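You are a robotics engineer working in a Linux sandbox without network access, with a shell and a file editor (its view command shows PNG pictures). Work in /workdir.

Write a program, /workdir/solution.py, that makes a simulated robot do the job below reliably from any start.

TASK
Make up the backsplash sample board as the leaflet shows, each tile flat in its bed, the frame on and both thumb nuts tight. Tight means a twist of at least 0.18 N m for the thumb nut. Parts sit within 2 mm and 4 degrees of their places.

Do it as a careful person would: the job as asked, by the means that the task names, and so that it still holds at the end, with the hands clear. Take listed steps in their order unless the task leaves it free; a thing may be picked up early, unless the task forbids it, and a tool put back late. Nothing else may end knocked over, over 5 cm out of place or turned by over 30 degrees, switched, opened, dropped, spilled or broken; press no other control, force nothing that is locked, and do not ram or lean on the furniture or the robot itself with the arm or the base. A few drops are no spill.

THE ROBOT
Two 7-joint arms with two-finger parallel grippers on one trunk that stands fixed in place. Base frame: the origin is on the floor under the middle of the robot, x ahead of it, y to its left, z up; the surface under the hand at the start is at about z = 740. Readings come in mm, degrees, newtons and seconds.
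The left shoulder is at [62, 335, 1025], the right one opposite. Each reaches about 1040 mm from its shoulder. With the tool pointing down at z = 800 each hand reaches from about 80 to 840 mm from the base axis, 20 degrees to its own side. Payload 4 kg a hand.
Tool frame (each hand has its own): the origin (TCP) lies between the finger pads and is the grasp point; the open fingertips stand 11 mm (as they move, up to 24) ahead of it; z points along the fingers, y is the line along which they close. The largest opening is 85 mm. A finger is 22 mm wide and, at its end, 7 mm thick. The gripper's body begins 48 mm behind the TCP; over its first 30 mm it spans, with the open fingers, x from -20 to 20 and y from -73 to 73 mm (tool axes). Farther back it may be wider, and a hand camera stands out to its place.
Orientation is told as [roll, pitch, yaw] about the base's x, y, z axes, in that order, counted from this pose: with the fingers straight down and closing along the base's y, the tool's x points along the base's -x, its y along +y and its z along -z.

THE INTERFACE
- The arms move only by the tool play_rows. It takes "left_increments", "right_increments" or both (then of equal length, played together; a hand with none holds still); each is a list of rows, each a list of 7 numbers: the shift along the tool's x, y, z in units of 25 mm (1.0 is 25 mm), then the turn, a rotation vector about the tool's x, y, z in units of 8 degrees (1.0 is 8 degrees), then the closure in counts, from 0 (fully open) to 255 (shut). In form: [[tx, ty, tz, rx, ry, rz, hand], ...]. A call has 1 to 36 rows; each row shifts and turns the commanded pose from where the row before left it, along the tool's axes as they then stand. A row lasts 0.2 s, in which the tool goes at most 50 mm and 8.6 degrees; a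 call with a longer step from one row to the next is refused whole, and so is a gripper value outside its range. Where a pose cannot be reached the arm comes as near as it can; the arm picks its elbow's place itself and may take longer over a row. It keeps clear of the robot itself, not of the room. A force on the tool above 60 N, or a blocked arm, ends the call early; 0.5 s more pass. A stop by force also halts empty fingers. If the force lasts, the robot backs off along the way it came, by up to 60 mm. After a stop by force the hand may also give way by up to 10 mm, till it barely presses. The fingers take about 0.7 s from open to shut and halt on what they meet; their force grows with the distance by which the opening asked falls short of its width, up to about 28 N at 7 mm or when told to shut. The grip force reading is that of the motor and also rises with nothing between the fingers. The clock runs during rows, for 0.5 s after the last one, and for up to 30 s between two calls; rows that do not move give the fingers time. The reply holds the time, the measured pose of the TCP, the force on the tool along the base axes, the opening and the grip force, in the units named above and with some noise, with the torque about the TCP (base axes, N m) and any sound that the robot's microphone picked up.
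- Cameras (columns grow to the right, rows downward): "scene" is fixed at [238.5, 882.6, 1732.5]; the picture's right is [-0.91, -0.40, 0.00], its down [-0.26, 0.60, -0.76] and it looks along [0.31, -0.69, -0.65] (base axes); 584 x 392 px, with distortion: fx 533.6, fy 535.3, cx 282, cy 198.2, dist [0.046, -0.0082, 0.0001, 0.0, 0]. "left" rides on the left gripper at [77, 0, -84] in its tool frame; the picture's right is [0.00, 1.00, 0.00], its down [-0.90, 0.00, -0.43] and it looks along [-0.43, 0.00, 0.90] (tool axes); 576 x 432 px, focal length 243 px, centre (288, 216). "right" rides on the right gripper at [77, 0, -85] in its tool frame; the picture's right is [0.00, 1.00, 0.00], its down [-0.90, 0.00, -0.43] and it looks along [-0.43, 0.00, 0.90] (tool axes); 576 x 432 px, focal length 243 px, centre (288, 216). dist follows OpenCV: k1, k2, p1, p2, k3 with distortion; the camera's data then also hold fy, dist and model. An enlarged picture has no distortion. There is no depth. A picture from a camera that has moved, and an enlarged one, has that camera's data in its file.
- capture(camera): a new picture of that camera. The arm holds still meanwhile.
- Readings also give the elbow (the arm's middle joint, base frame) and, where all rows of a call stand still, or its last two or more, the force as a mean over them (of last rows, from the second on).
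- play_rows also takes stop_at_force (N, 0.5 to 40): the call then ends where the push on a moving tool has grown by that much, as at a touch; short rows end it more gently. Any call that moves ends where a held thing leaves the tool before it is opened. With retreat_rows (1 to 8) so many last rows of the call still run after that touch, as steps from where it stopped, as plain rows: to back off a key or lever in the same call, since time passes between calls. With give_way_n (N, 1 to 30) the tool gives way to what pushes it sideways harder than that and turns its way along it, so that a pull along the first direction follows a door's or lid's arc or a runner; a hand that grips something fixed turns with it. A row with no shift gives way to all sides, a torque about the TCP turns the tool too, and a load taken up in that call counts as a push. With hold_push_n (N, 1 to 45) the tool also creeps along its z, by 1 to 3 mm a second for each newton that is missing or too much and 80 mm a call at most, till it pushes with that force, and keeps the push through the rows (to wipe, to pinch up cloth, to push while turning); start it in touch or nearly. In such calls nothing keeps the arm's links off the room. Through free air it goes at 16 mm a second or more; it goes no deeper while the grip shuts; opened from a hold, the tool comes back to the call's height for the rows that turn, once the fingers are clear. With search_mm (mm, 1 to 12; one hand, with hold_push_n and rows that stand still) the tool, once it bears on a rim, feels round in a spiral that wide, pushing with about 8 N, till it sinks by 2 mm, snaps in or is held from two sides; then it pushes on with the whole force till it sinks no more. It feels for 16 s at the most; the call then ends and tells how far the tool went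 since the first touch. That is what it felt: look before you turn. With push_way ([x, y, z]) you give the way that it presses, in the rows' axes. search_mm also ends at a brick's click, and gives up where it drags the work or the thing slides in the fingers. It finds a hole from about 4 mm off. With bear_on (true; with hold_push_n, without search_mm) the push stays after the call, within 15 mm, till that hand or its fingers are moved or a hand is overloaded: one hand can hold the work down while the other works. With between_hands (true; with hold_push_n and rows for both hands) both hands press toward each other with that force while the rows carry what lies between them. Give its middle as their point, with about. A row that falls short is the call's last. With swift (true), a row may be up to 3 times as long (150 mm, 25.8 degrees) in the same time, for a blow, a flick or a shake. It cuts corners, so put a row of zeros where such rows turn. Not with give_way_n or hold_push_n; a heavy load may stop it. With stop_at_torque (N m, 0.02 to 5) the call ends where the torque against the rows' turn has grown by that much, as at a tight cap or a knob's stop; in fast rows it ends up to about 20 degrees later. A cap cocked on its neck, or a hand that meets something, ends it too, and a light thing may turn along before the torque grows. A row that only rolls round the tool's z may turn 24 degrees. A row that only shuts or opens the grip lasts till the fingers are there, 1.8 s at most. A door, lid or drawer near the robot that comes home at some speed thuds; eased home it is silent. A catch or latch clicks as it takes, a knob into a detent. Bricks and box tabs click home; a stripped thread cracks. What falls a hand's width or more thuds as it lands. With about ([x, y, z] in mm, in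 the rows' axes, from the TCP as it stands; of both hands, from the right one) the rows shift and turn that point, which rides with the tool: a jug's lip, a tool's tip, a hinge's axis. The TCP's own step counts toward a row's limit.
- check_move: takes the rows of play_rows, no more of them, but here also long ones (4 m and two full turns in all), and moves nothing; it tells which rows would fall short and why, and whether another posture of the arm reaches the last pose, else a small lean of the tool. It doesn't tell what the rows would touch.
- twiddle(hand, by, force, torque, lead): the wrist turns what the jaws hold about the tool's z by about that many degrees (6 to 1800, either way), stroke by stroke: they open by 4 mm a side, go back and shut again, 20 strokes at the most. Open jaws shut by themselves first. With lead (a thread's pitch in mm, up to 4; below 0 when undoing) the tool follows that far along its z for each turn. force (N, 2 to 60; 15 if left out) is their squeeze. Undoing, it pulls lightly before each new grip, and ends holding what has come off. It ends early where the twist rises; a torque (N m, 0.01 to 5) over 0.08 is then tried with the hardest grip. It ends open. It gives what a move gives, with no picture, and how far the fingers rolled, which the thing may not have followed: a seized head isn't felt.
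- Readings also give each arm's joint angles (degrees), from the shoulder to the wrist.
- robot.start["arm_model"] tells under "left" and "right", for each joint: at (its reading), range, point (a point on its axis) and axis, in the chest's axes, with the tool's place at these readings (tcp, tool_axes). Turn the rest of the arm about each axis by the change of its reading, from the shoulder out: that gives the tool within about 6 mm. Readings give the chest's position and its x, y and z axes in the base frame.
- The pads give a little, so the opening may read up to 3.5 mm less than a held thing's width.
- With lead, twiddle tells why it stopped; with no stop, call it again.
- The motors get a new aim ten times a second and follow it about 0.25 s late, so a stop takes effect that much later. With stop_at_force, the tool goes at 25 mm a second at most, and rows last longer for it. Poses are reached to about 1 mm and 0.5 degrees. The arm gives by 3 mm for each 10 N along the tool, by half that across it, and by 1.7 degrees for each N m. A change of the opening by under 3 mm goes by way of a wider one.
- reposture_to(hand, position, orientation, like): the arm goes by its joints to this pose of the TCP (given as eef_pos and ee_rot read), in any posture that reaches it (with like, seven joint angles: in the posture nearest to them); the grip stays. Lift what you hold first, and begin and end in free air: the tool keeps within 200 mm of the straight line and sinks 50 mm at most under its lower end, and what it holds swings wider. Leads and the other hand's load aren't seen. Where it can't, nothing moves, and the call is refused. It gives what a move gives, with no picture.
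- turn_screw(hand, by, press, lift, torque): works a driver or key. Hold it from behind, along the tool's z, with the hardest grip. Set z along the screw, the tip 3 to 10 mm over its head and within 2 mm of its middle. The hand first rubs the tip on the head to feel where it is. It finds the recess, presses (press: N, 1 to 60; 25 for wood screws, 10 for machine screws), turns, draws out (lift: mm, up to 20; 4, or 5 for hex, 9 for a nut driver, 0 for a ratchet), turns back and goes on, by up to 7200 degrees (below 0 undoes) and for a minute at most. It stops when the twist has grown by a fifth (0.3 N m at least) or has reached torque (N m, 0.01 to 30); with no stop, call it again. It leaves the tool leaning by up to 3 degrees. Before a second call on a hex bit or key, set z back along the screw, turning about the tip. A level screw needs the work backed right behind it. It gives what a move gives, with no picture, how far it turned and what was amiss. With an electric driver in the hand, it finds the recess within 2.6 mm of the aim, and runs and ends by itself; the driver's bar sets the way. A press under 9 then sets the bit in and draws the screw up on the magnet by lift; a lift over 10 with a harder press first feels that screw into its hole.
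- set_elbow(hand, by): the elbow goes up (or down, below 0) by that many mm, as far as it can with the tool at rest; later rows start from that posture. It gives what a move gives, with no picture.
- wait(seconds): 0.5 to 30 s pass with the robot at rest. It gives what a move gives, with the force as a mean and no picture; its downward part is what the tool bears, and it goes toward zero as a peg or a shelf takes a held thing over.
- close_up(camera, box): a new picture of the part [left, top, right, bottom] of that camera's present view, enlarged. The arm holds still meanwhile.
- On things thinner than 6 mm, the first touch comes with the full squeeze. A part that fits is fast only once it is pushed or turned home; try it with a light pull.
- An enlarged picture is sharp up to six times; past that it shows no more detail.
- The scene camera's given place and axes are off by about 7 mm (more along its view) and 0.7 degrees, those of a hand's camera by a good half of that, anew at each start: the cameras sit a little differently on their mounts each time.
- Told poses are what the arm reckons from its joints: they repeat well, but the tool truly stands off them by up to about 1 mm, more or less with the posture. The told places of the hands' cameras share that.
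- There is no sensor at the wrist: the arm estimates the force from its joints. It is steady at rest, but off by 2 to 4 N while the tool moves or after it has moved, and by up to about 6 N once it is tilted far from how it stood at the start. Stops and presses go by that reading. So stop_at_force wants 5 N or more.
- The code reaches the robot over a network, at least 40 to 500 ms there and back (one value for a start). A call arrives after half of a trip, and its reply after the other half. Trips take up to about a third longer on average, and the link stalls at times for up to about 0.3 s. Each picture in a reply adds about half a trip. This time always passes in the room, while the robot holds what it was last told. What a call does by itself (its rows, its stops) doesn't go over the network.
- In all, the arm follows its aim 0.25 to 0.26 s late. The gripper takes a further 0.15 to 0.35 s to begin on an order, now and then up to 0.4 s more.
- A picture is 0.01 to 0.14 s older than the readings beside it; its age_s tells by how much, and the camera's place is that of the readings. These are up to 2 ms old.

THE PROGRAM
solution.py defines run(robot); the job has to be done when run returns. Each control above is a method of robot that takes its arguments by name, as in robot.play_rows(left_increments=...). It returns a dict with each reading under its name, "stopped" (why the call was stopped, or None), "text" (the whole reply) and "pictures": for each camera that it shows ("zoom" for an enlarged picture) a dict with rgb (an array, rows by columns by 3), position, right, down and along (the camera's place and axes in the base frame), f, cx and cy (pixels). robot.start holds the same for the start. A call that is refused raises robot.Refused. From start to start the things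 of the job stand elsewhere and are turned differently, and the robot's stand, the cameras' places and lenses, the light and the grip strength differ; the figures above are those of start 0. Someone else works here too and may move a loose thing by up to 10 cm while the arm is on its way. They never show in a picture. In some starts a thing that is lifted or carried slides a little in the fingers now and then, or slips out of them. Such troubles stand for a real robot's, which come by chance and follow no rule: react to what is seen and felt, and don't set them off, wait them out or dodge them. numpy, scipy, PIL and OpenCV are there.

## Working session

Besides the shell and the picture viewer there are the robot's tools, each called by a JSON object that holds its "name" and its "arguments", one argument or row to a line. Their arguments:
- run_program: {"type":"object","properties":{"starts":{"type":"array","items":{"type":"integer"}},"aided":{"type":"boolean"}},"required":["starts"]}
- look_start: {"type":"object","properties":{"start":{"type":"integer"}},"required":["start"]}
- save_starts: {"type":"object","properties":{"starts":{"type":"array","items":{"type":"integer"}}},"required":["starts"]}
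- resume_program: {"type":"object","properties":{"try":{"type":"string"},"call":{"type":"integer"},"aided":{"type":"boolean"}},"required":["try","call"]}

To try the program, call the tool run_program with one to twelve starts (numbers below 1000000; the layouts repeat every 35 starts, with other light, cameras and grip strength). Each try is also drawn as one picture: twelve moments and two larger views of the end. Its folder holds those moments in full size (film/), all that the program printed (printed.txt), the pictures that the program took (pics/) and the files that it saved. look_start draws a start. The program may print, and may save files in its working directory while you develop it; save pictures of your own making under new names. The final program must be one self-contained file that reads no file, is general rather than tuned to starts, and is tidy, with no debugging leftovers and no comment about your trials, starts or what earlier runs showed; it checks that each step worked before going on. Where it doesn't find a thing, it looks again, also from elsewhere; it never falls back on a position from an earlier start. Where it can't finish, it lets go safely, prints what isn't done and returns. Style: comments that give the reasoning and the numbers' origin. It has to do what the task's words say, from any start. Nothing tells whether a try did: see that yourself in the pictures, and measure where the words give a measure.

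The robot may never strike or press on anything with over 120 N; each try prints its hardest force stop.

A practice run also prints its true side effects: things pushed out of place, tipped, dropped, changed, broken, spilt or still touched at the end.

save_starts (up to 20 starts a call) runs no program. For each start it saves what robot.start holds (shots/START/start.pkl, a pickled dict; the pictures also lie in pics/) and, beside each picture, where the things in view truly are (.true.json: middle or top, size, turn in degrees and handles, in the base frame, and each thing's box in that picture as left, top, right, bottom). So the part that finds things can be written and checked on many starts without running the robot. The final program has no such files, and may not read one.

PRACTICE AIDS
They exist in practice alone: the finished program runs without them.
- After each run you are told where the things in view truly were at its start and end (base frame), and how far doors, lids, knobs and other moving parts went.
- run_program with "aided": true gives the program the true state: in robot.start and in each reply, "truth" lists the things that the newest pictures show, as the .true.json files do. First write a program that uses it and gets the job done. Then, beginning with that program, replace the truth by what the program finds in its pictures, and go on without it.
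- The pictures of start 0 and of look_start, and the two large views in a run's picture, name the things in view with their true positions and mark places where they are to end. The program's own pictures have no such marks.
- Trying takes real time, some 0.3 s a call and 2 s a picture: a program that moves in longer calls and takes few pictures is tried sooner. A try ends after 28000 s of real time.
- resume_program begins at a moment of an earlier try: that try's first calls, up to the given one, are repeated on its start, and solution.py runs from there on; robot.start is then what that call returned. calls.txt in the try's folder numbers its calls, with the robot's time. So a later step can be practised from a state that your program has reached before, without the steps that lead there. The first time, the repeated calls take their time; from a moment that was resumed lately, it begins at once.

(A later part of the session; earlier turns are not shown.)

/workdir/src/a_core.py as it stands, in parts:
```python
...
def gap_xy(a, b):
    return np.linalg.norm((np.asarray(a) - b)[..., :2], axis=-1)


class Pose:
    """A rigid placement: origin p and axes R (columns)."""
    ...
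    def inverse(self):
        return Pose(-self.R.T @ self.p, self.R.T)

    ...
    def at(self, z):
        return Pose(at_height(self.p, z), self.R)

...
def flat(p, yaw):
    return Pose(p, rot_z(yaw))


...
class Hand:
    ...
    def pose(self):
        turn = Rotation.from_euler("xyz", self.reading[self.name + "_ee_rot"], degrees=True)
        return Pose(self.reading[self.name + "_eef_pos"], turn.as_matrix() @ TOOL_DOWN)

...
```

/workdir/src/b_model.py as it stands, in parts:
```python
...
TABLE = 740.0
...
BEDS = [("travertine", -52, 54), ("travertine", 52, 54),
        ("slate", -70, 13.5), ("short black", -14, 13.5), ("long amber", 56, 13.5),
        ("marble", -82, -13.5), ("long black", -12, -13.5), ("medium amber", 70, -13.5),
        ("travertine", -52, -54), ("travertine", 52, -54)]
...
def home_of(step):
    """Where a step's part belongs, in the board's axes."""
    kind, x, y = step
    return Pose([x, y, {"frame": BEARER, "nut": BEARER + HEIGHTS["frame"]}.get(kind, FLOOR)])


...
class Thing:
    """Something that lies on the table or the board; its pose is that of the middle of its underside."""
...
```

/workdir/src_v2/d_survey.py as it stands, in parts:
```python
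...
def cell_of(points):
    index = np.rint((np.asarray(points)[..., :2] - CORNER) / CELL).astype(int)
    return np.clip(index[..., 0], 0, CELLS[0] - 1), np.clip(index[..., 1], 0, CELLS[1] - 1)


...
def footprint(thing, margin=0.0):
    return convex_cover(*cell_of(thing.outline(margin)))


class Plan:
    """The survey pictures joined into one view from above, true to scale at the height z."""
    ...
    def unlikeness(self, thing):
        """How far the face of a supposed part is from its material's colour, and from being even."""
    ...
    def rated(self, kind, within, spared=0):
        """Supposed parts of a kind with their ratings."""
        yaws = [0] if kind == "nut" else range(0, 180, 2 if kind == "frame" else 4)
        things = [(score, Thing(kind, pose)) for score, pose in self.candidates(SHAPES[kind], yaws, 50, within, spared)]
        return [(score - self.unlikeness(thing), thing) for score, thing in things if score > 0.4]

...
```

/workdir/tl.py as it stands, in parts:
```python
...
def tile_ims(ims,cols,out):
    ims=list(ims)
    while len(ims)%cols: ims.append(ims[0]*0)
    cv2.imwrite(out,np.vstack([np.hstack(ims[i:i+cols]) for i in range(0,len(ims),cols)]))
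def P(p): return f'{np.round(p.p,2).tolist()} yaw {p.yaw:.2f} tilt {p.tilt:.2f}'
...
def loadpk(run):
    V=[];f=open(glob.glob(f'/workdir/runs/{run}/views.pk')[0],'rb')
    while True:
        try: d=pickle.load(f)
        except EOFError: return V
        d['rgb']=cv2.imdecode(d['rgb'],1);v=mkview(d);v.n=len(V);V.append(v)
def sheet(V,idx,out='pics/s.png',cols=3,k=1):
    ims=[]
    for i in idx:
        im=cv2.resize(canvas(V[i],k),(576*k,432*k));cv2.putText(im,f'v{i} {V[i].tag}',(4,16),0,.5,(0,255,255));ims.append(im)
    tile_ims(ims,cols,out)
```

```bash
cd /workdir; n=$(grep -n "load v73" runs/016_start8/log.txt | cut -d: -f1); sed -n $((n-2)),$((n+62))p runs/016_start8/log.txt | cut -c1-250; python3 - <<'E'
from tl import *
V=loadpk('016_start8')
for v in V[75:92]:
    if v.d['truth']:
        B=Pose(*v.d['board']); b=[t for t in v.d['truth'] if 'board' in t['name']]
        for t in v.d['truth']:
            if 'black' in t['name'] and t['size'][0]>80: print(v.n,v.tag,np.round((B@home_of(BEDS[6])).inverse()(np.array(t['centre'],float)),1),t['tilt'],t['yaw'],round(B.yaw,1),b and b[0]['centre'])
sheet(V,[75,77,79,81,83,85])
E
```

```text
[406 668s] picked ground 0.73 o 22.9 held [ 0.    0.   25.47] j [25.1, 63.7, -22.3, 56.5, 22.3, 63.7, 37.5]
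[406 668s] > lay_tile left [long black,-12,-13.50]
[409 674s]  load v73 long black [-0.18  0.39 -2.34 -0.37 -0.    0.45] s1.00 n51
[412 676s]  fit board  [v74,v75] 8 [-0.11 -0.04 -0.68 -0.02  0.04 -0.04] s0.77 n184
[423 687s]  settled [ 0.02 -0.33 -0.12  0.27  0.09  0.18]
[425 691s]  > check_tile [long black,-12,-13.50]
[429 693s]   fit board  [v76,v77] 6 [-0.1   0.16 -0.78 -0.02  0.12 -0.03] s0.76 n249
[429 693s]   fit long black  [v77] 0.8 [-0.08  0.01  0.93 -0.02  0.05 -0.18] s0.70 n58
[429 693s]   fit long black  [v77] 6 [-3.32 -1.26  2.23 -8.57 -2.34 -0.57] s0.57 n53
[429 693s]   fit long black  [v77] 6 [-3.09 -0.64  2.9  -5.47 -2.88 -0.53] s0.95 n77
[431 697s]   press 2.7
[437 707s]   fit board  [v78,v79] 6 [-0.12  0.15 -0.51 -0.12  0.15 -0.05] s0.68 n215
[437 707s]   fit long black  [v79] 0.8 [ 0.15 -0.07  0.14 -0.   -0.08 -0.06] s0.52 n24
[437 707s]   fit long black  [v79] 6 [ 0.37 -4.11 -2.36 -7.21 -0.7  -0.04] s0.86 n72
[437 707s]   fit long black  [v79] 6 [-0.61 -3.73  3.15 -0.96  1.69  0.61] s0.80 n72
[440 713s]   press 3.3
[446 723s]   fit board  [v80,v81] 6 [-0.2  -0.48 -0.81  0.13  0.08 -0.07] s0.75 n231
[446 723s]   fit long black  [v81] 0.8 [ 0.19  0.13  0.22  0.01 -0.09 -0.07] s0.55 n25
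[446 723s]   fit long black  [v81] 6 [ 0.34 -3.7  -2.32 -6.89 -0.45 -0.03] s0.91 n79
[446 723s]   fit long black  [v81] 6 [-0.39 -0.54  0.29 -2.29  0.58  0.02] s0.93 n80
[449 728s]   press 3.1
[455 738s]   fit board  [v82,v83] 6 [ 0.14  0.3  -0.7   0.08  0.14 -0.04] s0.79 n247
[455 738s]   fit long black  [v83] 0.8 [ 0.2   0.16  0.15  0.01 -0.08 -0.09] s0.52 n24
[455 738s]   fit long black  [v83] 6 [ 0.53 -4.85 -1.87 -8.09 -1.99 -0.2 ] s0.70 n65
[455 738s]   fit long black  [v83] 6 [ 0.36 -0.31 -0.72  1.88 -0.09  0.01] s0.91 n77
[458 744s]   press 3.1
[464 754s]   fit board  [v84,v85] 6 [ 0.08  0.09 -0.74  0.14  0.17 -0.06] s0.82 n253
[464 754s]   fit long black  [v85] 0.8 [ 0.15  0.17  0.32 -0.01 -0.15 -0.06] s0.52 n25
[464 754s]   fit long black  [v85] 6 [ 0.47 -7.38 -2.98 -8.92 -0.48 -0.01] s0.80 n66
[464 754s]   fit long black  [v85] 6 [ 0.26 -2.45 -0.91 -1.23 -0.12  0.01] s0.91 n76
[467 759s]   press 4.1
[468 766s]   TROUBLE the long black does not go down in its bed
[468 766s] > let_go
[471 771s]  > survey
[476 778s]    lean [v86,v87] long black@[672, 312, 742]/92 [674.1, 308.9, 752.3] y90.9 t2.5 s1.00 n113
[476 778s]    lean [v86,v87] long black@[728, 350, 742]/4 [727.9, 352.8, 741.0] y4.2 t33.9 s0.53 n39
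[476 778s]    lean [v86,v87] long black@[674, 308, 752]/92 [674.2, 309.0, 752.2] y90.9 t2.8 s1.00 n112
[476 778s]    lean [v86,v87] long black@[736, 164, 752]/4 [739.0, 159.7, 750.3] y1.0 t2.1 s0.57 n54
[476 778s]    lean [v86,v87] long black@[676, 306, 762]/92 [674.1, 309.0, 752.2] y90.9 t2.8 s1.00 n113
[476 778s]    lean [v86,v87] long black@[712, 240, 762]/92 [715.3, 242.0, 755.1] y91.2 t25.0 s0.97 n129
[476 778s]    lean [v86,v87] long black@[678, 304, 772]/92 [674.2, 309.0, 752.2] y90.9 t2.9 s1.00 n111
[476 778s]    lean [v86,v87] long black@[754, 208, 772]/88 [754.5, 206.4, 756.8] y91.3 t33.7 s0.51 n45
[476 778s]   seek long black@[710, 242, 752]/91 -> None [([675.0, 310.0, 759.0], -89.0, 0), ([714.0, 243.0, 763.0], -89.0, 23)]
[488 808s] found board@[690, 252, 740]/91 frame@[684, 512, 741]/0 travertine@[684, -120, 740]/88 travertine@[774, -152, 740]/176 medium amber@[832, -2, 740]/112 nut@[530, 292, 736]/0 nut@[530, 672, 736]/0
[488 808s] > let_go
[490 814s]  > survey
[497 827s]    lean [v93,v94] long black@[672, 312, 742]/92 [673.4, 310.1, 750.0] y91.0 t2.4 s0.93 n84
[497 827s]    lean [v93,v94] long black@[734, 160, 742]/4 [738.9, 160.7, 751.4] y0.4 t12.6 s0.50 n43
[497 827s]    lean [v93,v94] long black@[674, 310, 752]/92 [673.4, 310.0, 750.1] y91.0 t2.1 s0.93 n84
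[497 827s]    lean [v93,v94] long black@[738, 164, 752]/4 [738.9, 160.4, 751.1] y0.7 t6.9 s0.51 n41
[497 827s]    lean [v93,v94] long black@[676, 306, 762]/92 [671.3, 310.1, 751.6] y90.4 t24.7 s0.92 n80
[497 827s]    lean [v93,v94] long black@[714, 242, 762]/92 [713.3, 241.8, 755.7] y91.3 t2.8 s0.92 n81
[497 827s]    lean [v93,v94] long black@[678, 304, 772]/92 [671.3, 310.2, 751.4] y90.4 t25.0 s0.93 n81
[497 827s]    lean [v93,v94] long black@[694, 140, 772]/0 [694.0, 139.6, 771.7] y1.4 t1.2 s0.64 n83
[497 827s]   seek long black@[710, 242, 752]/91 -> None [([675.0, 310.0, 759.0], -89.0, 0), ([714.0, 243.0, 763.0], -89.0, 23)]
[510 854s] found board@[690, 252, 740]/91 frame@[684, 514, 741]/0 travertine@[684, -120, 740]/88 travertine@[772, -154, 740]/0 medium amber@[832, -2, 740]/116 nut@[530, 292, 736]/0 nut@[530, 672, 736]/0
[510 854s] > let_go
[512 861s]  > survey
[518 872s]    lean [v100,v101] long black@[672, 312, 742]/92 [673.8, 309.1, 751.0] y90.4 t4.4 s0.99 n104
[518 872s]    lean [v100,v101] long black@[728, 350, 742]/4 [729.1, 354.9, 736.8] y2.3 t2.8 s0.54 n32
[518 872s]    lean [v100,v101] long black@[674, 310, 752]/92 [673.8, 309.0, 751.2] y90.5 t3.9 s0.99 n109
[518 872s]    lean [v100,v101] long black@[712, 242, 752]/92 [715.0, 241.9, 752.2] y91.2 t24.0 s0.90 n128
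[518 872s]    lean [v100,v101] long black@[676, 306, 762]/92 [673.8, 309.0, 751.2] y90.4 t4.3 s0.99 n107
[518 872s]    lean [v100,v101] long black@[714, 242, 762]/92 [713.5, 241.6, 755.7] y91.2 t0.7 s0.94 n83
[518 872s]    lean [v100,v101] long black@[678, 304, 772]/92 [673.8, 309.0, 751.2] y90.4 t4.0 s0.99 n97
```

View /workdir/pics/s.png

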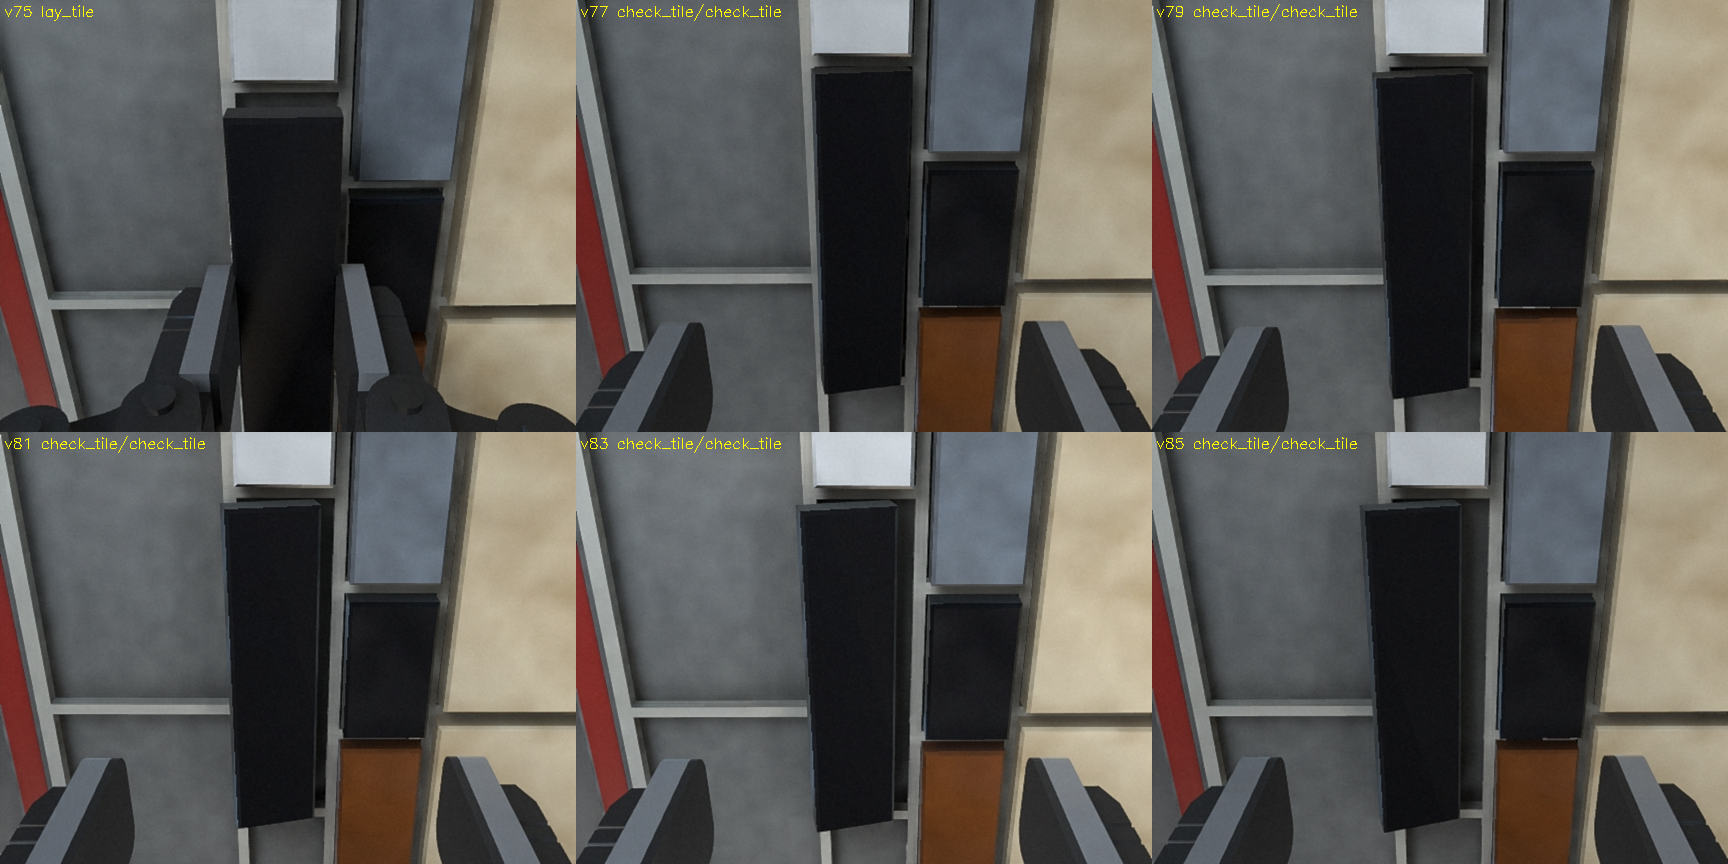

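```bash
cd /workdir; cat > t23.py <<'E'
from tl import *
V=loadpk('016_start8')
lost=Thing('long black',flat([710,242,752],91))
views=V[86:88]
near = footprint(Thing("near", lost.pose.at(TABLE), (220, 220)))
for height in (2, 12, 22, 32):
    plan = Plan(views[:1], TABLE + height + lost.height)
    print(height,'plain cells',len(plan.plain_cells))
    for r,t in sorted(plan.rated(lost.kind,near,spared=1),key=lambda p:-p[0])[:4]: print('  ',round(r,2),round(plan.unlikeness(t),2),P(t.pose))
sheet(V,[86,87,93,94],cols=2)
E
python3 t23.py
```

```text
2 plain cells 0
   -0.19 1.0 [672.0, 312.0, 742.0] yaw 92.00 tilt 0.00
   -0.22 1.0 [728.0, 350.0, 742.0] yaw 4.00 tilt 0.00
   -0.23 1.0 [734.0, 160.0, 742.0] yaw 4.00 tilt 0.00
   -0.26 1.0 [672.0, 258.0, 742.0] yaw 92.00 tilt 0.00
12 plain cells 0
   -0.15 1.0 [674.0, 308.0, 752.0] yaw 92.00 tilt 0.00
   -0.23 1.0 [736.0, 164.0, 752.0] yaw 4.00 tilt 0.00
   -0.24 1.0 [710.0, 240.0, 752.0] yaw 92.00 tilt 0.00
   -0.24 1.0 [676.0, 260.0, 752.0] yaw 92.00 tilt 0.00
22 plain cells 0
   -0.13 1.0 [676.0, 306.0, 762.0] yaw 92.00 tilt 0.00
   -0.19 1.0 [712.0, 240.0, 762.0] yaw 92.00 tilt 0.00
   -0.23 1.0 [732.0, 340.0, 762.0] yaw 176.00 tilt 0.00
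   -0.23 1.0 [678.0, 262.0, 762.0] yaw 92.00 tilt 0.00
32 plain cells 0
   -0.14 1.0 [678.0, 304.0, 772.0] yaw 92.00 tilt 0.00
   -0.19 1.0 [754.0, 208.0, 772.0] yaw 88.00 tilt 0.00
   -0.2 1.0 [694.0, 140.0, 772.0] yaw 0.00 tilt 0.00
   -0.21 1.0 [710.0, 240.0, 772.0] yaw 88.00 tilt 0.00
```

View /workdir/pics/s.png

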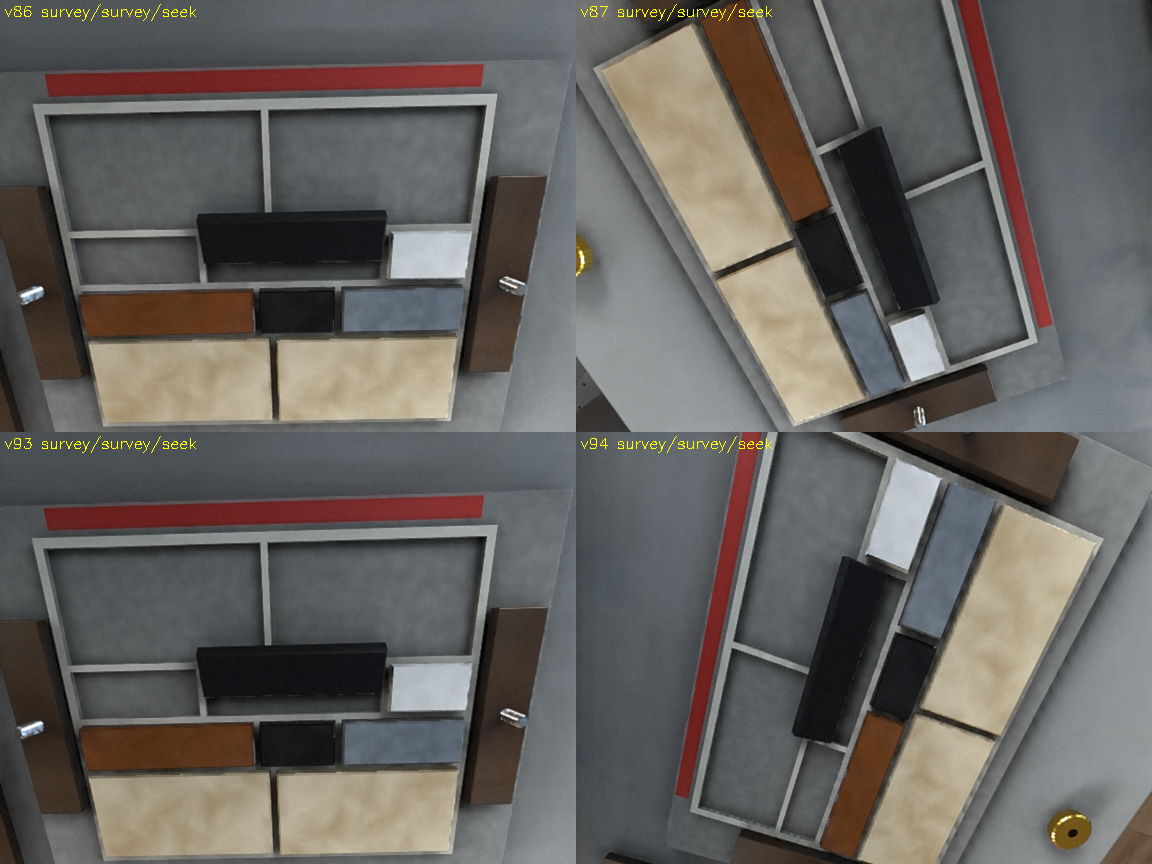

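```bash
cd /workdir; grep -nE "pull_board|found|TROUBLE|transfer|slide|TRUTH \('(frame|nut)|twiddle" runs/016_start5/log.txt | cut -c1-210; n=$(grep -n "TROUBLE" runs/016_start5/log.txt | head -1| cut -d: -f1); sed -n $((n-8)),$((n+10))p runs/016_start5/log.txt | cut -c1-200
```

```text
5:[32 82s] found board@[688, 27, 740]/-1 frame@[686, 286, 741]/12 travertine@[654, -178, 740]/92 travertine@[832, -172, 740]/156 travertine@[674, -356, 740]/84 travertine@[752, -332, 740]/92 long amber@[534, -2
6:[32 82s] > pull_board [-80.0, -48.0, 0.0]
10:[58 144s]  found board@[624, -8, 740]/-1 frame@[686, 284, 741]/12 travertine@[654, -178, 740]/92 travertine@[676, -356, 740]/80 travertine@[832, -172, 740]/156 travertine@[752, -332, 740]/92 long amber@[534,
11:[58 144s] > pull_board [-16.0, -8.0, 0.0]
15:[84 204s]  found board@[614, -10, 740]/0 frame@[686, 284, 741]/12 travertine@[654, -178, 740]/92 travertine@[830, -172, 740]/156 travertine@[674, -356, 740]/84 travertine@[752, -334, 740]/92 long amber@[532,
31:[122 267s] > transfer right long amber@[532, -240, 740]/80 [520.0, -290.0, 740.0] y90.1 t0.0
36:[136 292s] > transfer right travertine@[674, -356, 740]/84 [520.0, -170.0, 740.0] y90.1 t0.0
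41:[150 317s]  TROUBLE something lies where the travertine was to go
53:[173 374s] found board@[614, -12, 740]/0 travertine@[674, -356, 739]/82 frame@[686, 284, 741]/12 travertine@[752, -332, 740]/92 travertine@[830, -172, 740]/156 long amber@[524, -290, 740]/92 medium amber@[53
54:[173 374s] > transfer right medium amber@[538, -158, 740]/12 [660.0, -160.0, 740.0] y0.1 t0.0
59:[188 410s] > transfer right travertine@[752, -332, 740]/92 [530.0, -170.0, 740.0] y90.1 t0.0
134:[356 700s] > slide right marble@[842, -400, 740]/72 [-100.0, 30.0, 0.0]
198:[511 938s] > slide right travertine@[830, -172, 740]/156 [-100.0, 0.0, 0.0]
233:[583 1069s] TRUTH ('frame', 0, 0) [764.0, 773.0] 0 [ 0.1 -0. ]
234:[583 1069s] > pull_board [0.0, 200.0, 0.0]
238:[607 1116s]  found board@[614, 98, 740]/0 nut@[680, 450, 736]/0 nut@[768, 466, 736]/0
239:[607 1116s] > pull_board [-16.0, 32.0, 0.0]
243:[631 1168s]  found board@[600, 122, 740]/-0 nut@[770, 466, 736]/0 nut@[682, 452, 736]/0
253:[651 1271s]   ! twiddle [476.5, 123.6, 803.7] 38.0  fingers rolled: 980.0 | strokes: 6
254:[652 1332s]   ! twiddle [476.8, 123.4, 801.7] 38.0  fingers rolled: 720.0 | strokes: 5
255:[653 1386s]   ! twiddle [477.3, 123.8, 800.5] 38.0 the twist at the wrist rose to the torque asked for fingers rolled: 503.0 | strokes: 5 | stopped: the twist at the wrist rose to the torque asked for
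259:[658 1394s] TRUTH ('nut', -122.0, 0) [771.0, 786.0] 1 [-0.6 -0.2]
260:[658 1394s] > slide left nut@[770, 466, 736]/0 [-30.0, -20.0, 0.0]
273:[691 1510s]   ! twiddle [720.9, 122.4, 806.4] 38.8  fingers rolled: 880.0 | strokes: 6
274:[692 1582s]   ! twiddle [720.9, 122.7, 803.7] 38.0  fingers rolled: 900.0 | strokes: 6
275:[693 1635s]   ! twiddle [720.7, 122.7, 802.8] 38.0 the twist at the wrist rose to the torque asked for fingers rolled: 426.0 | strokes: 5 | stopped: the twist at the wrist rose to the torque asked for
279:[698 1640s] TRUTH ('nut', 122.0, 0) [773.0, 788.0] 0 [-0.4 -0.5]
[125 272s]    fit long amber  [v29] 10 [-1.    1.26 -2.76 -0.09  0.49  1.94] s1.00 n54
[131 282s]  picked ground -0.37 o 22.8 held [ 0.    0.   25.47] j [-7.4, 48.1, -28.6, 98.9, 32.4, 41.3, 44.2]
[134 288s]  feel True 4.7
[136 292s] > transfer right travertine@[674, -356, 740]/84 [520.0, -170.0, 740.0] y90.1 t0.0
[136 292s]   > pick right travertine@[674, -356, 740]/84 [0.0, 0.0, 0.0] y0.0 t0.0
[139 296s]    fit travertine  [v30] 10 [ 0.61  0.27 -1.16  0.06 -0.13 -1.74] s0.91 n70
[146 308s]  picked ground -0.3 o 50.0 held [ 0.   0.  22.6] j [-15.6, 61.4, -29.1, 66.2, 29.5, 59.3, 66.6]
[150 317s]  feel True 14.7
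[150 317s]  TROUBLE something lies where the travertine was to go
[150 317s] > let_go
[155 329s]  > survey
[160 338s]    lean [v31,v32] travertine@[674, -356, 742]/84 [673.7, -355.8, 738.9] y82.4 t2.3 s1.00 n112
[160 338s]    lean [v31,v32] travertine@[690, -358, 742]/88 [697.7, -358.0, 746.1] y88.3 t22.0 s0.40 n45
[160 338s]    lean [v31,v32] travertine@[674, -356, 752]/84 [673.6, -355.8, 738.6] y82.5 t2.3 s1.00 n112
[160 338s]    lean [v31,v32] travertine@[746, -334, 752]/88 [748.6, -332.2, 745.2] y90.2 t7.2 s0.91 n129
[160 338s]    lean [v31,v32] travertine@[676, -354, 762]/80 [675.0, -356.2, 743.7] y82.5 t14.3 s0.81 n91
[160 338s]    lean [v31,v32] travertine@[744, -336, 762]/88 [749.4, -331.9, 745.1] y90.9 t6.2 s0.82 n75
[160 338s]    lean [v31,v32] travertine@[674, -360, 772]/84 [675.2, -356.6, 746.4] y82.5 t17.0 s0.78 n88
[160 338s]    lean [v31,v32] travertine@[740, -338, 772]/88 [744.1, -337.1, 760.2] y90.9 t8.3 s0.54 n94
```

```bash
cd /workdir; n=$(grep -n "load v121" runs/016_start22/log.txt | head -1| cut -d: -f1); sed -n $((n+5)),\$p runs/016_start22/log.txt | cut -c1-220
```

```text
[631 1317s]   ! twiddle [485.6, -157.9, 805.9] 38.9  fingers rolled: 930.0 | strokes: 6
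[632 1376s]   ! twiddle [486.1, -158.0, 803.7] 37.9  fingers rolled: 720.0 | strokes: 5
[633 1439s]   ! twiddle [485.7, -157.7, 802.9] 37.9 the twist at the wrist rose to the torque asked for fingers rolled: 541.0 | strokes: 6 | stopped: the twist at the wrist rose to the torque asked for
[634 1441s]  > check_nut [nut,-122.00,0]
[638 1444s]   fit board  [v123] 8 [-0.62  0.2  -0.95  0.01 -0.01  0.05] s0.96 n94
[638 1444s]   fit nut  [v124] 1 [ 0.81  0.67 -3.75 -0.33  0.28  0.  ] s0.81 n29
[638 1444s] TRUTH ('nut', -122.0, 0) [773.0, 788.0] 0 [2.2 1.8]
[638 1444s] > transfer left nut@[702, 426, 736]/0 [510.0, 190.0, 740.0] y7.8 t0.0
[638 1444s]   > pick left nut@[702, 426, 736]/0 [0.0, 0.0, 0.0] y0.0 t0.0
[643 1456s]    fit nut  [v125] 10 [-0.89 -1.51 -1.32 -0.07  0.01  0.  ] s0.94 n34
[648 1466s]  picked ground -0.52 o 25.7 held [ 0.    0.   28.22] j [-10.6, 62.0, -5.4, 56.0, 5.7, 62.4, 5.4]
[651 1476s]  feel True 4.6
[653 1479s]  > pick right nut@[510, 191, 740]/0 [0.0, 0.0, 0.0] y0.0 t0.0
[659 1494s]   fit nut  [v126] 10 [-1.89  2.92  0.07 -0.   -0.    0.  ] s0.06 n2
[659 1494s]   lean [v126] nut@[510, 191, 740]/0 [503.2, 180.7, 743.6] y1.3 t10.0 s0.15 n5
[659 1494s]   TROUBLE the nut is not where it was seen
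[659 1494s] > let_go
[661 1498s]  > survey
[677 1530s] found board@[606, -140, 740]/8 nut@[558, 112, 736]/0
[677 1530s]  > pick right nut@[558, 112, 736]/0 [0.0, 0.0, 0.0] y0.0 t0.0
[681 1546s]   fit nut  [v132] 10 [-0.32 -1.44 -1.24  0.01 -0.02  0.  ] s0.94 n34
[688 1557s] picked ground -0.62 o 25.7 held [ 0.    0.   28.52] j [38.4, 64.8, -8.3, 49.8, 8.1, 66.0, -45.0]
[688 1557s] > put_nut right [nut,122.00,0]
[690 1562s]  ! play_rows [631.5, 8.8, 809.1] 0.0 stopped in row 9 (right hand): the held thing left the tool; the commanded pose is now the measured one 
[690 1562s]  TROUBLE the right arm stopped in row 9 (right hand): the held thing left the tool; the commanded pose is now the measured one
[690 1562s] > let_go
[692 1566s]  > survey
[699 1580s]    lean [v133,v134] nut@[592, 100, 742]/0 [591.6, 99.0, 737.6] y1.7 t16.1 s0.62 n45
[699 1580s]    lean [v133,v134] nut@[710, -24, 742]/0 [708.8, -20.5, 744.9] y1.4 t19.6 s0.47 n34
[699 1580s]    lean [v133,v134] nut@[594, 96, 752]/0 [594.2, 93.5, 750.0] y1.7 t19.5 s0.44 n32
[699 1580s]    lean [v133,v134] nut@[708, -22, 752]/0 [703.9, -18.0, 756.6] y-0.0 t15.6 s0.46 n33
[699 1580s]    lean [v133,v134] nut@[598, 92, 762]/0 [595.3, 99.6, 753.3] y0.6 t24.5 s0.53 n38
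[699 1580s]    lean [v133,v134] nut@[706, -22, 762]/0 [708.0, -21.2, 751.5] y-0.1 t6.5 s0.43 n31
[699 1580s]    lean [v133,v134] nut@[600, 88, 772]/0 [599.5, 90.7, 760.1] y0.8 t23.4 s0.43 n31
[699 1580s]    lean [v133,v134] nut@[706, -22, 772]/0 [707.9, -20.8, 767.8] y-0.5 t16.2 s0.32 n23
[699 1580s]   seek nut@[631, 9, 781]/9 -> [595.3, 99.6, 753.3] y0.6 t24.5 []
[711 1612s] found board@[606, -142, 740]/8 nut@[595, 100, 753]/1
[711 1612s]  > pick right nut@[595, 100, 753]/1 [0.0, 0.0, 0.0] y0.0 t0.0
[713 1620s]   fit nut  [v140] 10 [ 1.36  0.94  4.91  0.1  -0.12  0.  ] s0.78 n28
[713 1620s]   lean [v140] nut@[595, 100, 753]/1 [597.1, 100.5, 745.4] y-2.4 t0.8 s0.72 n26
[718 1631s] picked ground -0.76 o 24.7 held [ 0.    0.   28.56] j [36.2, 68.9, -8.3, 40.1, 8.1, 71.7, -41.3]
[718 1631s] > put_nut right [nut,122.00,0]
[721 1637s]  load v141 nut [ 0.77 -0.46  2.63  0.19 -0.26 -0.  ] s0.50 n18
[723 1639s]  fit board  [v142] 8 [-0.8   1.39 -1.19  0.05 -0.16 -0.04] s0.90 n60
[730 1648s]  settled [ 0.27  0.09 -1.21 -0.11  0.06  0.01]
[732 1652s]  feel True 15.2
[733 1670s]  ! play_rows [726.4, -127.2, 811.6] 24.7  the right tool went since the first touch: [2.0, -4.3, -0.2]
[737 1674s]  load v143 nut [ 1.32 -0.43  3.04  0.26 -1.9  -0.  ] s0.58 n21
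[739 1676s]  fit board  [v144] 8 [ 0.74  0.97 -0.92 -0.17  0.13 -0.52] s0.73 n30
[748 1688s]  settled [ 0.11 -0.13 -1.54 -0.05  0.4  -0.4 ]
[750 1692s]  feel True 14.2
[751 1709s]  ! play_rows [723.6, -127.7, 810.1] 24.7  the right tool went since the first touch: [-1.2, -2.1, -0.1]
[755 1714s]  load v145 nut [ 3.45  0.28  0.73  2.68  0.29 -0.01] s0.50 n13
[757 1716s]  fit board  [v146] 8 [-0.86 -1.56 -1.17  0.   -0.05  0.59] s0.73 n45
[764 1725s]  settled [-0.62 -0.42 -0.5  -0.12  0.    0.11]
[766 1730s]  feel True 11.7
[767 1747s]  ! play_rows [721.8, -123.6, 809.6] 24.7  the right tool went since the first touch: [0.5, 0.9, -0.1]
[767 1747s]  TROUBLE the nut does not go on the stud
[767 1747s] > let_go
[772 1758s]  > survey
[781 1775s]    lean [v147,v148] nut@[598, 84, 742]/0 [600.0, 84.8, 747.7] y-0.5 t12.7 s0.44 n32
[781 1775s]    lean [v147,v148] nut@[590, 98, 742]/0 [587.8, 95.9, 740.2] y0.1 t10.7 s0.42 n30
[781 1775s]    lean [v147,v148] nut@[598, 84, 752]/0 [600.7, 85.0, 748.8] y-0.1 t15.8 s0.47 n34
[781 1775s]    lean [v147,v148] nut@[590, 98, 752]/0 [588.5, 96.6, 743.7] y0.6 t15.0 s0.43 n31
[781 1775s]    lean [v147,v148] nut@[600, 84, 762]/0 [600.9, 85.3, 750.1] y-0.0 t16.1 s0.47 n34
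[781 1775s]    lean [v147,v148] nut@[592, 98, 762]/0 [586.6, 89.1, 761.3] y-0.4 t11.8 s0.33 n24
[781 1775s]    lean [v147,v148] nut@[600, 86, 772]/0 [598.1, 80.7, 752.8] y1.1 t12.8 s0.43 n31
[781 1775s]    lean [v147,v148] nut@[592, 100, 772]/0 [594.7, 94.2, 760.2] y0.1 t19.1 s0.33 n24
[781 1775s]   seek nut@[596, 101, 763]/19 -> [600.9, 85.3, 750.1] y-0.0 t16.1 [([598.0, 84.0, 747.0], 63.0, 0)]
[793 1803s] found board@[606, -140, 740]/8 nut@[601, 85, 750]/-0
[793 1803s]  > pick right nut@[601, 85, 750]/-0 [0.0, 0.0, 0.0] y0.0 t0.0
[797 1814s]   fit nut  [v154] 10 [-3.63 -2.68 -1.27 -0.04 -0.02 -0.  ] s0.89 n32
[797 1814s]   lean [v154] nut@[601, 85, 750]/-0 [597.2, 82.6, 738.8] y3.2 t0.0 s0.89 n32
[804 1826s] picked ground -0.82 o 25.7 held [ 0.    0.   28.72] j [33.7, 67.4, -11.5, 44.2, 11.1, 69.5, -41.9]
[804 1826s] > put_nut right [nut,122.00,0]
[807 1832s]  load v155 nut [ 0.62 -0.17  0.11 -0.77 -1.25 -0.  ] s1.00 n28
[809 1834s]  fit board  [v156] 8 [-0.58  0.24 -1.62 -0.08 -0.12 -0.64] s0.74 n35
[812 1838s]  settled [-0.03  0.01  0.54 -0.17 -0.15 -0.26]
[814 1844s]  feel True 8.1
[814 1844s]  > screw right
[815 1907s]   ! twiddle [728.1, -123.6, 804.9] 38.9  fingers rolled: 880.0 | strokes: 6
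[816 1968s]   ! twiddle [727.9, -123.7, 803.7] 37.9  fingers rolled: 720.0 | strokes: 5
[817 2033s]   ! twiddle [728.0, -123.8, 803.3] 37.7 the twist at the wrist rose to the torque asked for fingers rolled: 579.0 | strokes: 6 | stopped: the twist at the wrist rose to the torque asked for
[818 2035s]  > check_nut [nut,122.00,0]
[822 2039s]   fit board  [v157] 8 [-0.31 -1.44 -1.57  0.02 -0.03  0.44] s0.97 n52
[822 2039s]   fit nut  [v158] 1 [ 0.39  0.74 -3.62 -0.26  0.7  -0.  ] s0.83 n30
[822 2039s] TRUTH ('nut', 122.0, 0) [773.0, 788.0] 0 [1.9 2. ]
[822 2039s] > let_go
[827 2050s] END cpu 68
```

View /workdir/runs/016_start5/film.png

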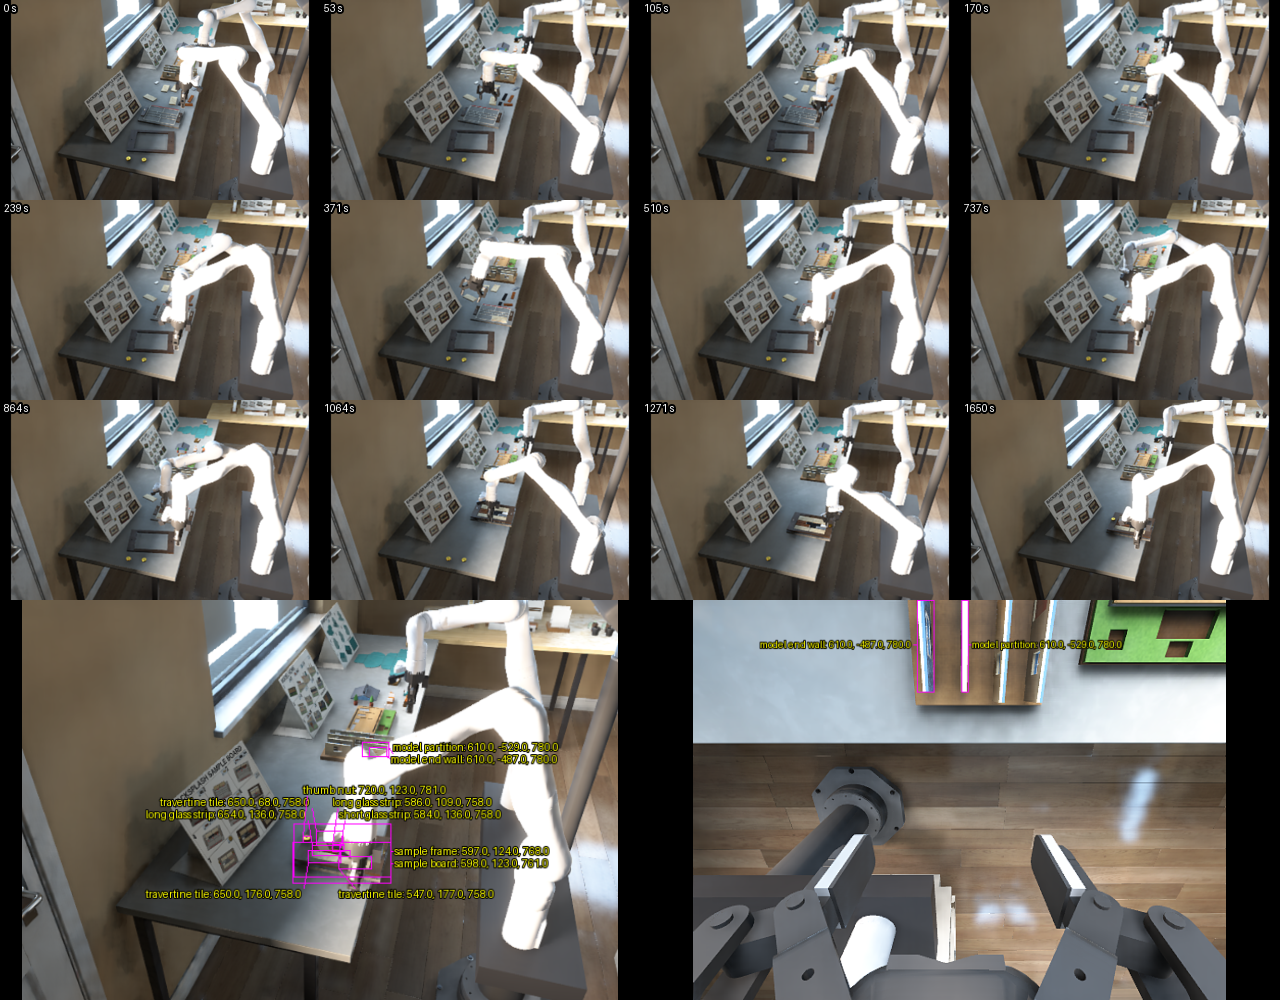

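```bash
cd /workdir; python3 - <<'E'
from tl import *
V=loadpk('016_start22')
for i in (132,133,134,140,141,143,145,147,154):
    print(i,[(t['centre'],t['tilt'],t['foot_top_z']) for t in V[i].d['truth'] if 'nut' in t['name']])
sheet(V,[133,134,140,141,147,154])
V=loadpk('016_start5')
for i in (29,30,31,33,34,35,36): print(i,[(t['name'],t['centre'],t['yaw']) for t in V[i].d['truth'] if gap_xy(t['centre'],[520,-170,0])<130])
E
grep found runs/016_start5/log.txt | head -4
```

```text
132 [([558.0, 112.0, 747.0], 0, [740.0, 754.0]), ([486.0, -157.0, 780.0], 0, [773.0, 788.0])]
133 [([591.0, 102.0, 747.0], 180, [740.0, 755.0]), ([486.0, -157.0, 780.0], 0, [773.0, 788.0])]
134 [([591.0, 102.0, 747.0], 180, [740.0, 755.0]), ([486.0, -157.0, 780.0], 0, [773.0, 788.0])]
140 [([591.0, 102.0, 747.0], 180, [740.0, 755.0]), ([486.0, -157.0, 780.0], 0, [773.0, 788.0])]
141 [([723.0, -123.0, 804.0], 180, [797.0, 811.0]), ([486.0, -157.0, 780.0], 0, [773.0, 788.0])]
143 [([721.0, -122.0, 801.0], 178, [794.0, 809.0]), ([486.0, -157.0, 780.0], 0, [773.0, 788.0])]
145 [([722.0, -125.0, 802.0], 173, [793.0, 811.0]), ([486.0, -157.0, 780.0], 0, [773.0, 788.0])]
147 [([598.0, 84.0, 747.0], 0, [740.0, 755.0]), ([486.0, -157.0, 780.0], 0, [773.0, 788.0])]
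154 [([598.0, 84.0, 747.0], 0, [740.0, 755.0]), ([486.0, -157.0, 780.0], 0, [773.0, 788.0])]
29 [('short glass strip', [595.0, -155.0, 745.0], -93.0), ('long glass strip', [531.0, -240.0, 745.0], -98.0), ('long glass strip', [580.0, -252.0, 745.0], -95.0), ('medium glass strip', [536.0, -157.0, 745.0], 13.0)]
30 [('short glass strip', [595.0, -155.0, 745.0], -93.0), ('long glass strip', [521.0, -290.0, 745.0], -90.0), ('long glass strip', [580.0, -252.0, 745.0], -95.0), ('medium glass strip', [536.0, -157.0, 745.0], 13.0)]
31 [('short glass strip', [595.0, -155.0, 745.0], -93.0), ('long glass strip', [521.0, -290.0, 745.0], -90.0), ('long glass strip', [580.0, -252.0, 745.0], -95.0), ('medium glass strip', [536.0, -157.0, 745.0], 13.0)]
33 [('short glass strip', [595.0, -155.0, 745.0], -93.0), ('long glass strip', [521.0, -290.0, 745.0], -90.0), ('long glass strip', [580.0, -252.0, 745.0], -95.0), ('medium glass strip', [536.0, -157.0, 745.0], 13.0)]
34 [('short glass strip', [595.0, -155.0, 745.0], -93.0), ('long glass strip', [521.0, -290.0, 745.0], -90.0), ('long glass strip', [580.0, -252.0, 745.0], -95.0), ('medium glass strip', [536.0, -157.0, 745.0], 13.0)]
35 [('short glass strip', [595.0, -155.0, 745.0], -93.0), ('long glass strip', [521.0, -290.0, 745.0], -90.0), ('long glass strip', [580.0, -252.0, 745.0], -95.0), ('medium glass strip', [536.0, -157.0, 745.0], 13.0)]
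36 [('short glass strip', [595.0, -155.0, 745.0], -93.0), ('long glass strip', [521.0, -290.0, 745.0], -90.0), ('long glass strip', [580.0, -252.0, 745.0], -95.0), ('medium glass strip', [536.0, -157.0, 745.0], 13.0)]
[32 82s] found board@[688, 27, 740]/-1 frame@[686, 286, 741]/12 travertine@[654, -178, 740]/92 travertine@[832, -172, 740]/156 travertine@[674, -356, 740]/84 travertine@[752, -332, 740]/92 long amber@[534, -240, 740]/80 medium amber@[538, -158, 740]/12 long black@[582, -252, 740]/84 short black@[598, -158, 740]/88 marble@[842, -400, 740]/68 nut@[768, 466, 736]/0 nut@[682, 452, 736]/0 slate@[520, -392, 740]/56
[58 144s]  found board@[624, -8, 740]/-1 frame@[686, 284, 741]/12 travertine@[654, -178, 740]/92 travertine@[676, -356, 740]/80 travertine@[832, -172, 740]/156 travertine@[752, -332, 740]/92 long amber@[534, -242, 740]/80 long black@[582, -252, 740]/84 marble@[842, -400, 740]/68 nut@[680, 450, 736]/0 nut@[770, 466, 736]/0 slate@[522, -392, 740]/52
[84 204s]  found board@[614, -10, 740]/0 frame@[686, 284, 741]/12 travertine@[654, -178, 740]/92 travertine@[830, -172, 740]/156 travertine@[674, -356, 740]/84 travertine@[752, -334, 740]/92 long amber@[532, -240, 740]/80 long black@[580, -252, 740]/84 marble@[842, -400, 740]/68 nut@[770, 466, 736]/0 nut@[680, 450, 736]/0 slate@[522, -392, 740]/56
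[173 374s] found board@[614, -12, 740]/0 travertine@[674, -356, 739]/82 frame@[686, 284, 741]/12 travertine@[752, -332, 740]/92 travertine@[830, -172, 740]/156 long amber@[524, -290, 740]/92 medium amber@[538, -158, 740]/12 long black@[582, -252, 740]/84 short black@[596, -156, 740]/88 marble@[842, -400, 740]/72 nut@[768, 464, 736]/0 nut@[682, 452, 736]/0 slate@[522, -392, 740]/56
```

View /workdir/pics/s.png

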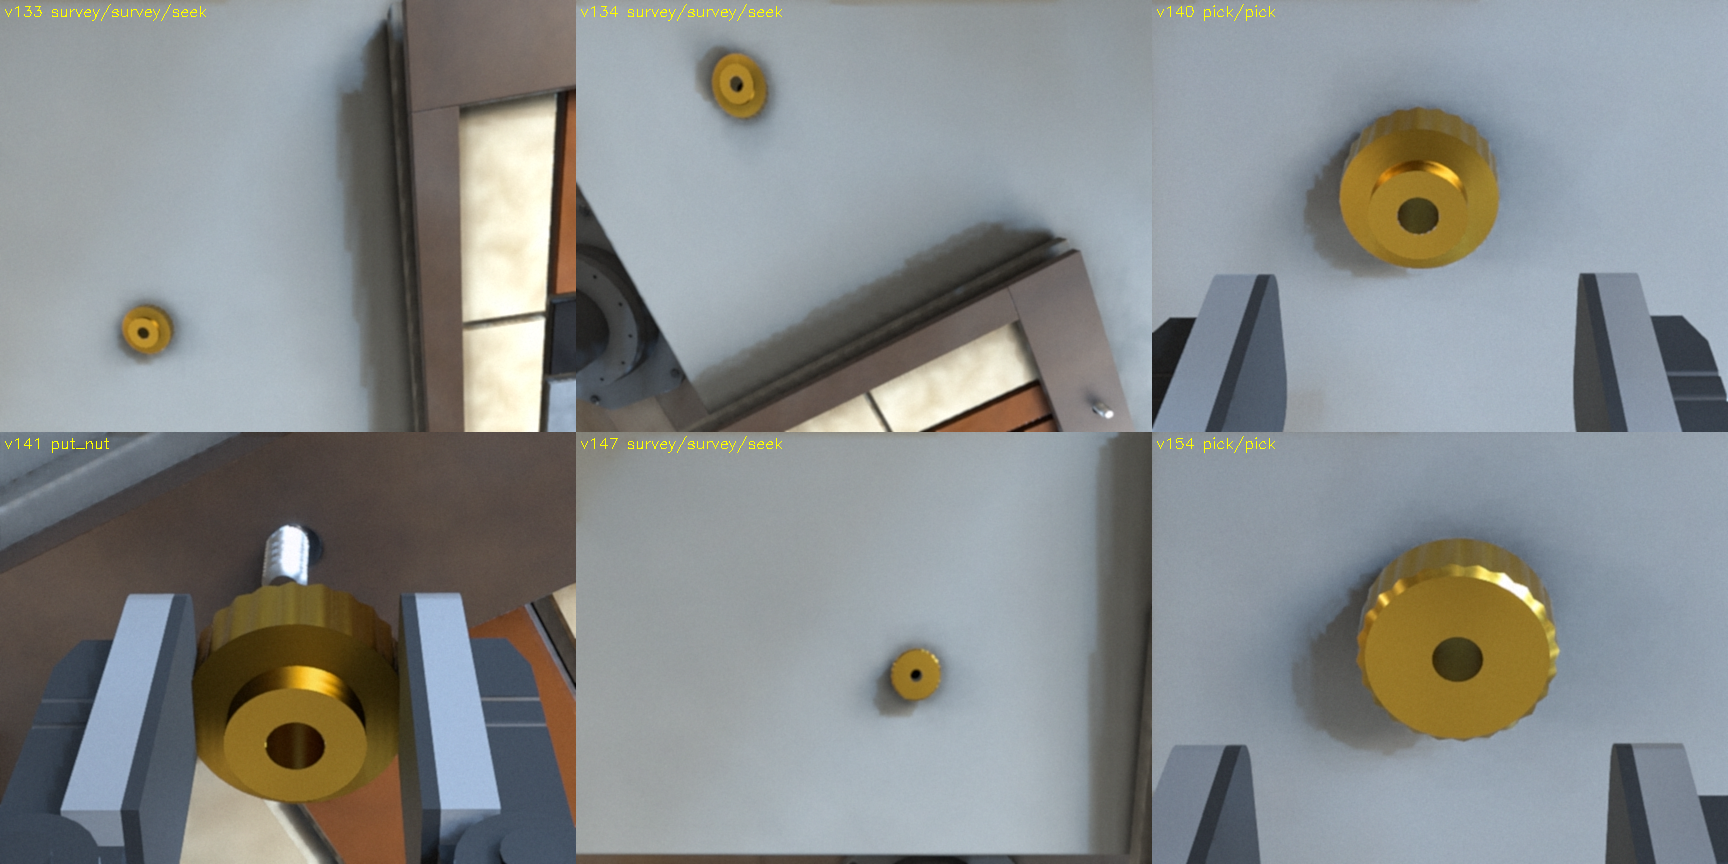

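```bash
cd /workdir; python3 - <<'E'
from tl import *
V=loadpk('016_start5')
print([(v.n,v.tag) for v in V[:24]])
ims=[]
for idx in ([12,13,14,15,16],[18,19,20,21,22]):
    views=[V[i] for i in idx]
    plan=Plan(views,750)
    w=cv2.blur(plan.plain.astype(np.float32),(71,71))
    for k,p in (('medium amber',[536,-157,0]),('short black',[595,-155,0])):
        print(k,'plain',w[cell_of(p)],[(round(r,2),round(plan.unlikeness(t),2),P(t.pose)) for r,t in plan.rated(k,True) if gap_xy(t.pose.p,p)<12])
    im=plan.rgb[:,:,::-1].copy(); im[plan.plain]=im[plan.plain]*.7+[0,60,0]
    ims.append(cv2.resize(im[:,150:750].astype(np.uint8),None,fx=2,fy=2))
tile_ims(ims,1,'pics/s.png')
E
```

```text
[(0, 'survey/survey'), (1, 'survey/survey'), (2, 'survey/survey'), (3, 'survey/survey'), (4, 'survey/survey'), (5, 'survey/survey/calibrate'), (6, 'survey/survey/calibrate'), (7, 'survey/survey/calibrate'), (8, 'survey/survey/calibrate'), (9, 'survey/survey/calibrate'), (10, 'survey/survey/calibrate'), (11, 'pull_board'), (12, 'pull_board/survey/survey'), (13, 'pull_board/survey/survey'), (14, 'pull_board/survey/survey'), (15, 'pull_board/survey/survey'), (16, 'pull_board/survey/survey'), (17, 'pull_board'), (18, 'pull_board/survey/survey'), (19, 'pull_board/survey/survey'), (20, 'pull_board/survey/survey'), (21, 'pull_board/survey/survey'), (22, 'pull_board/survey/survey'), (23, 'pick/pick')]
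medium amber plain 0.06685182 [(np.float32(0.84), np.float32(0.02), '[538.0, -156.0, 740.0] yaw 12.00 tilt 0.00')]
short black plain 0.056139655 [(np.float32(0.77), np.float32(0.01), '[596.0, -154.0, 740.0] yaw 88.00 tilt 0.00')]
medium amber plain 0.07637373 [(np.float32(0.85), np.float32(0.0), '[538.0, -158.0, 740.0] yaw 12.00 tilt 0.00')]
short black plain 0.06744693 [(np.float32(0.78), np.float32(0.0), '[596.0, -156.0, 740.0] yaw 84.00 tilt 0.00')]
```

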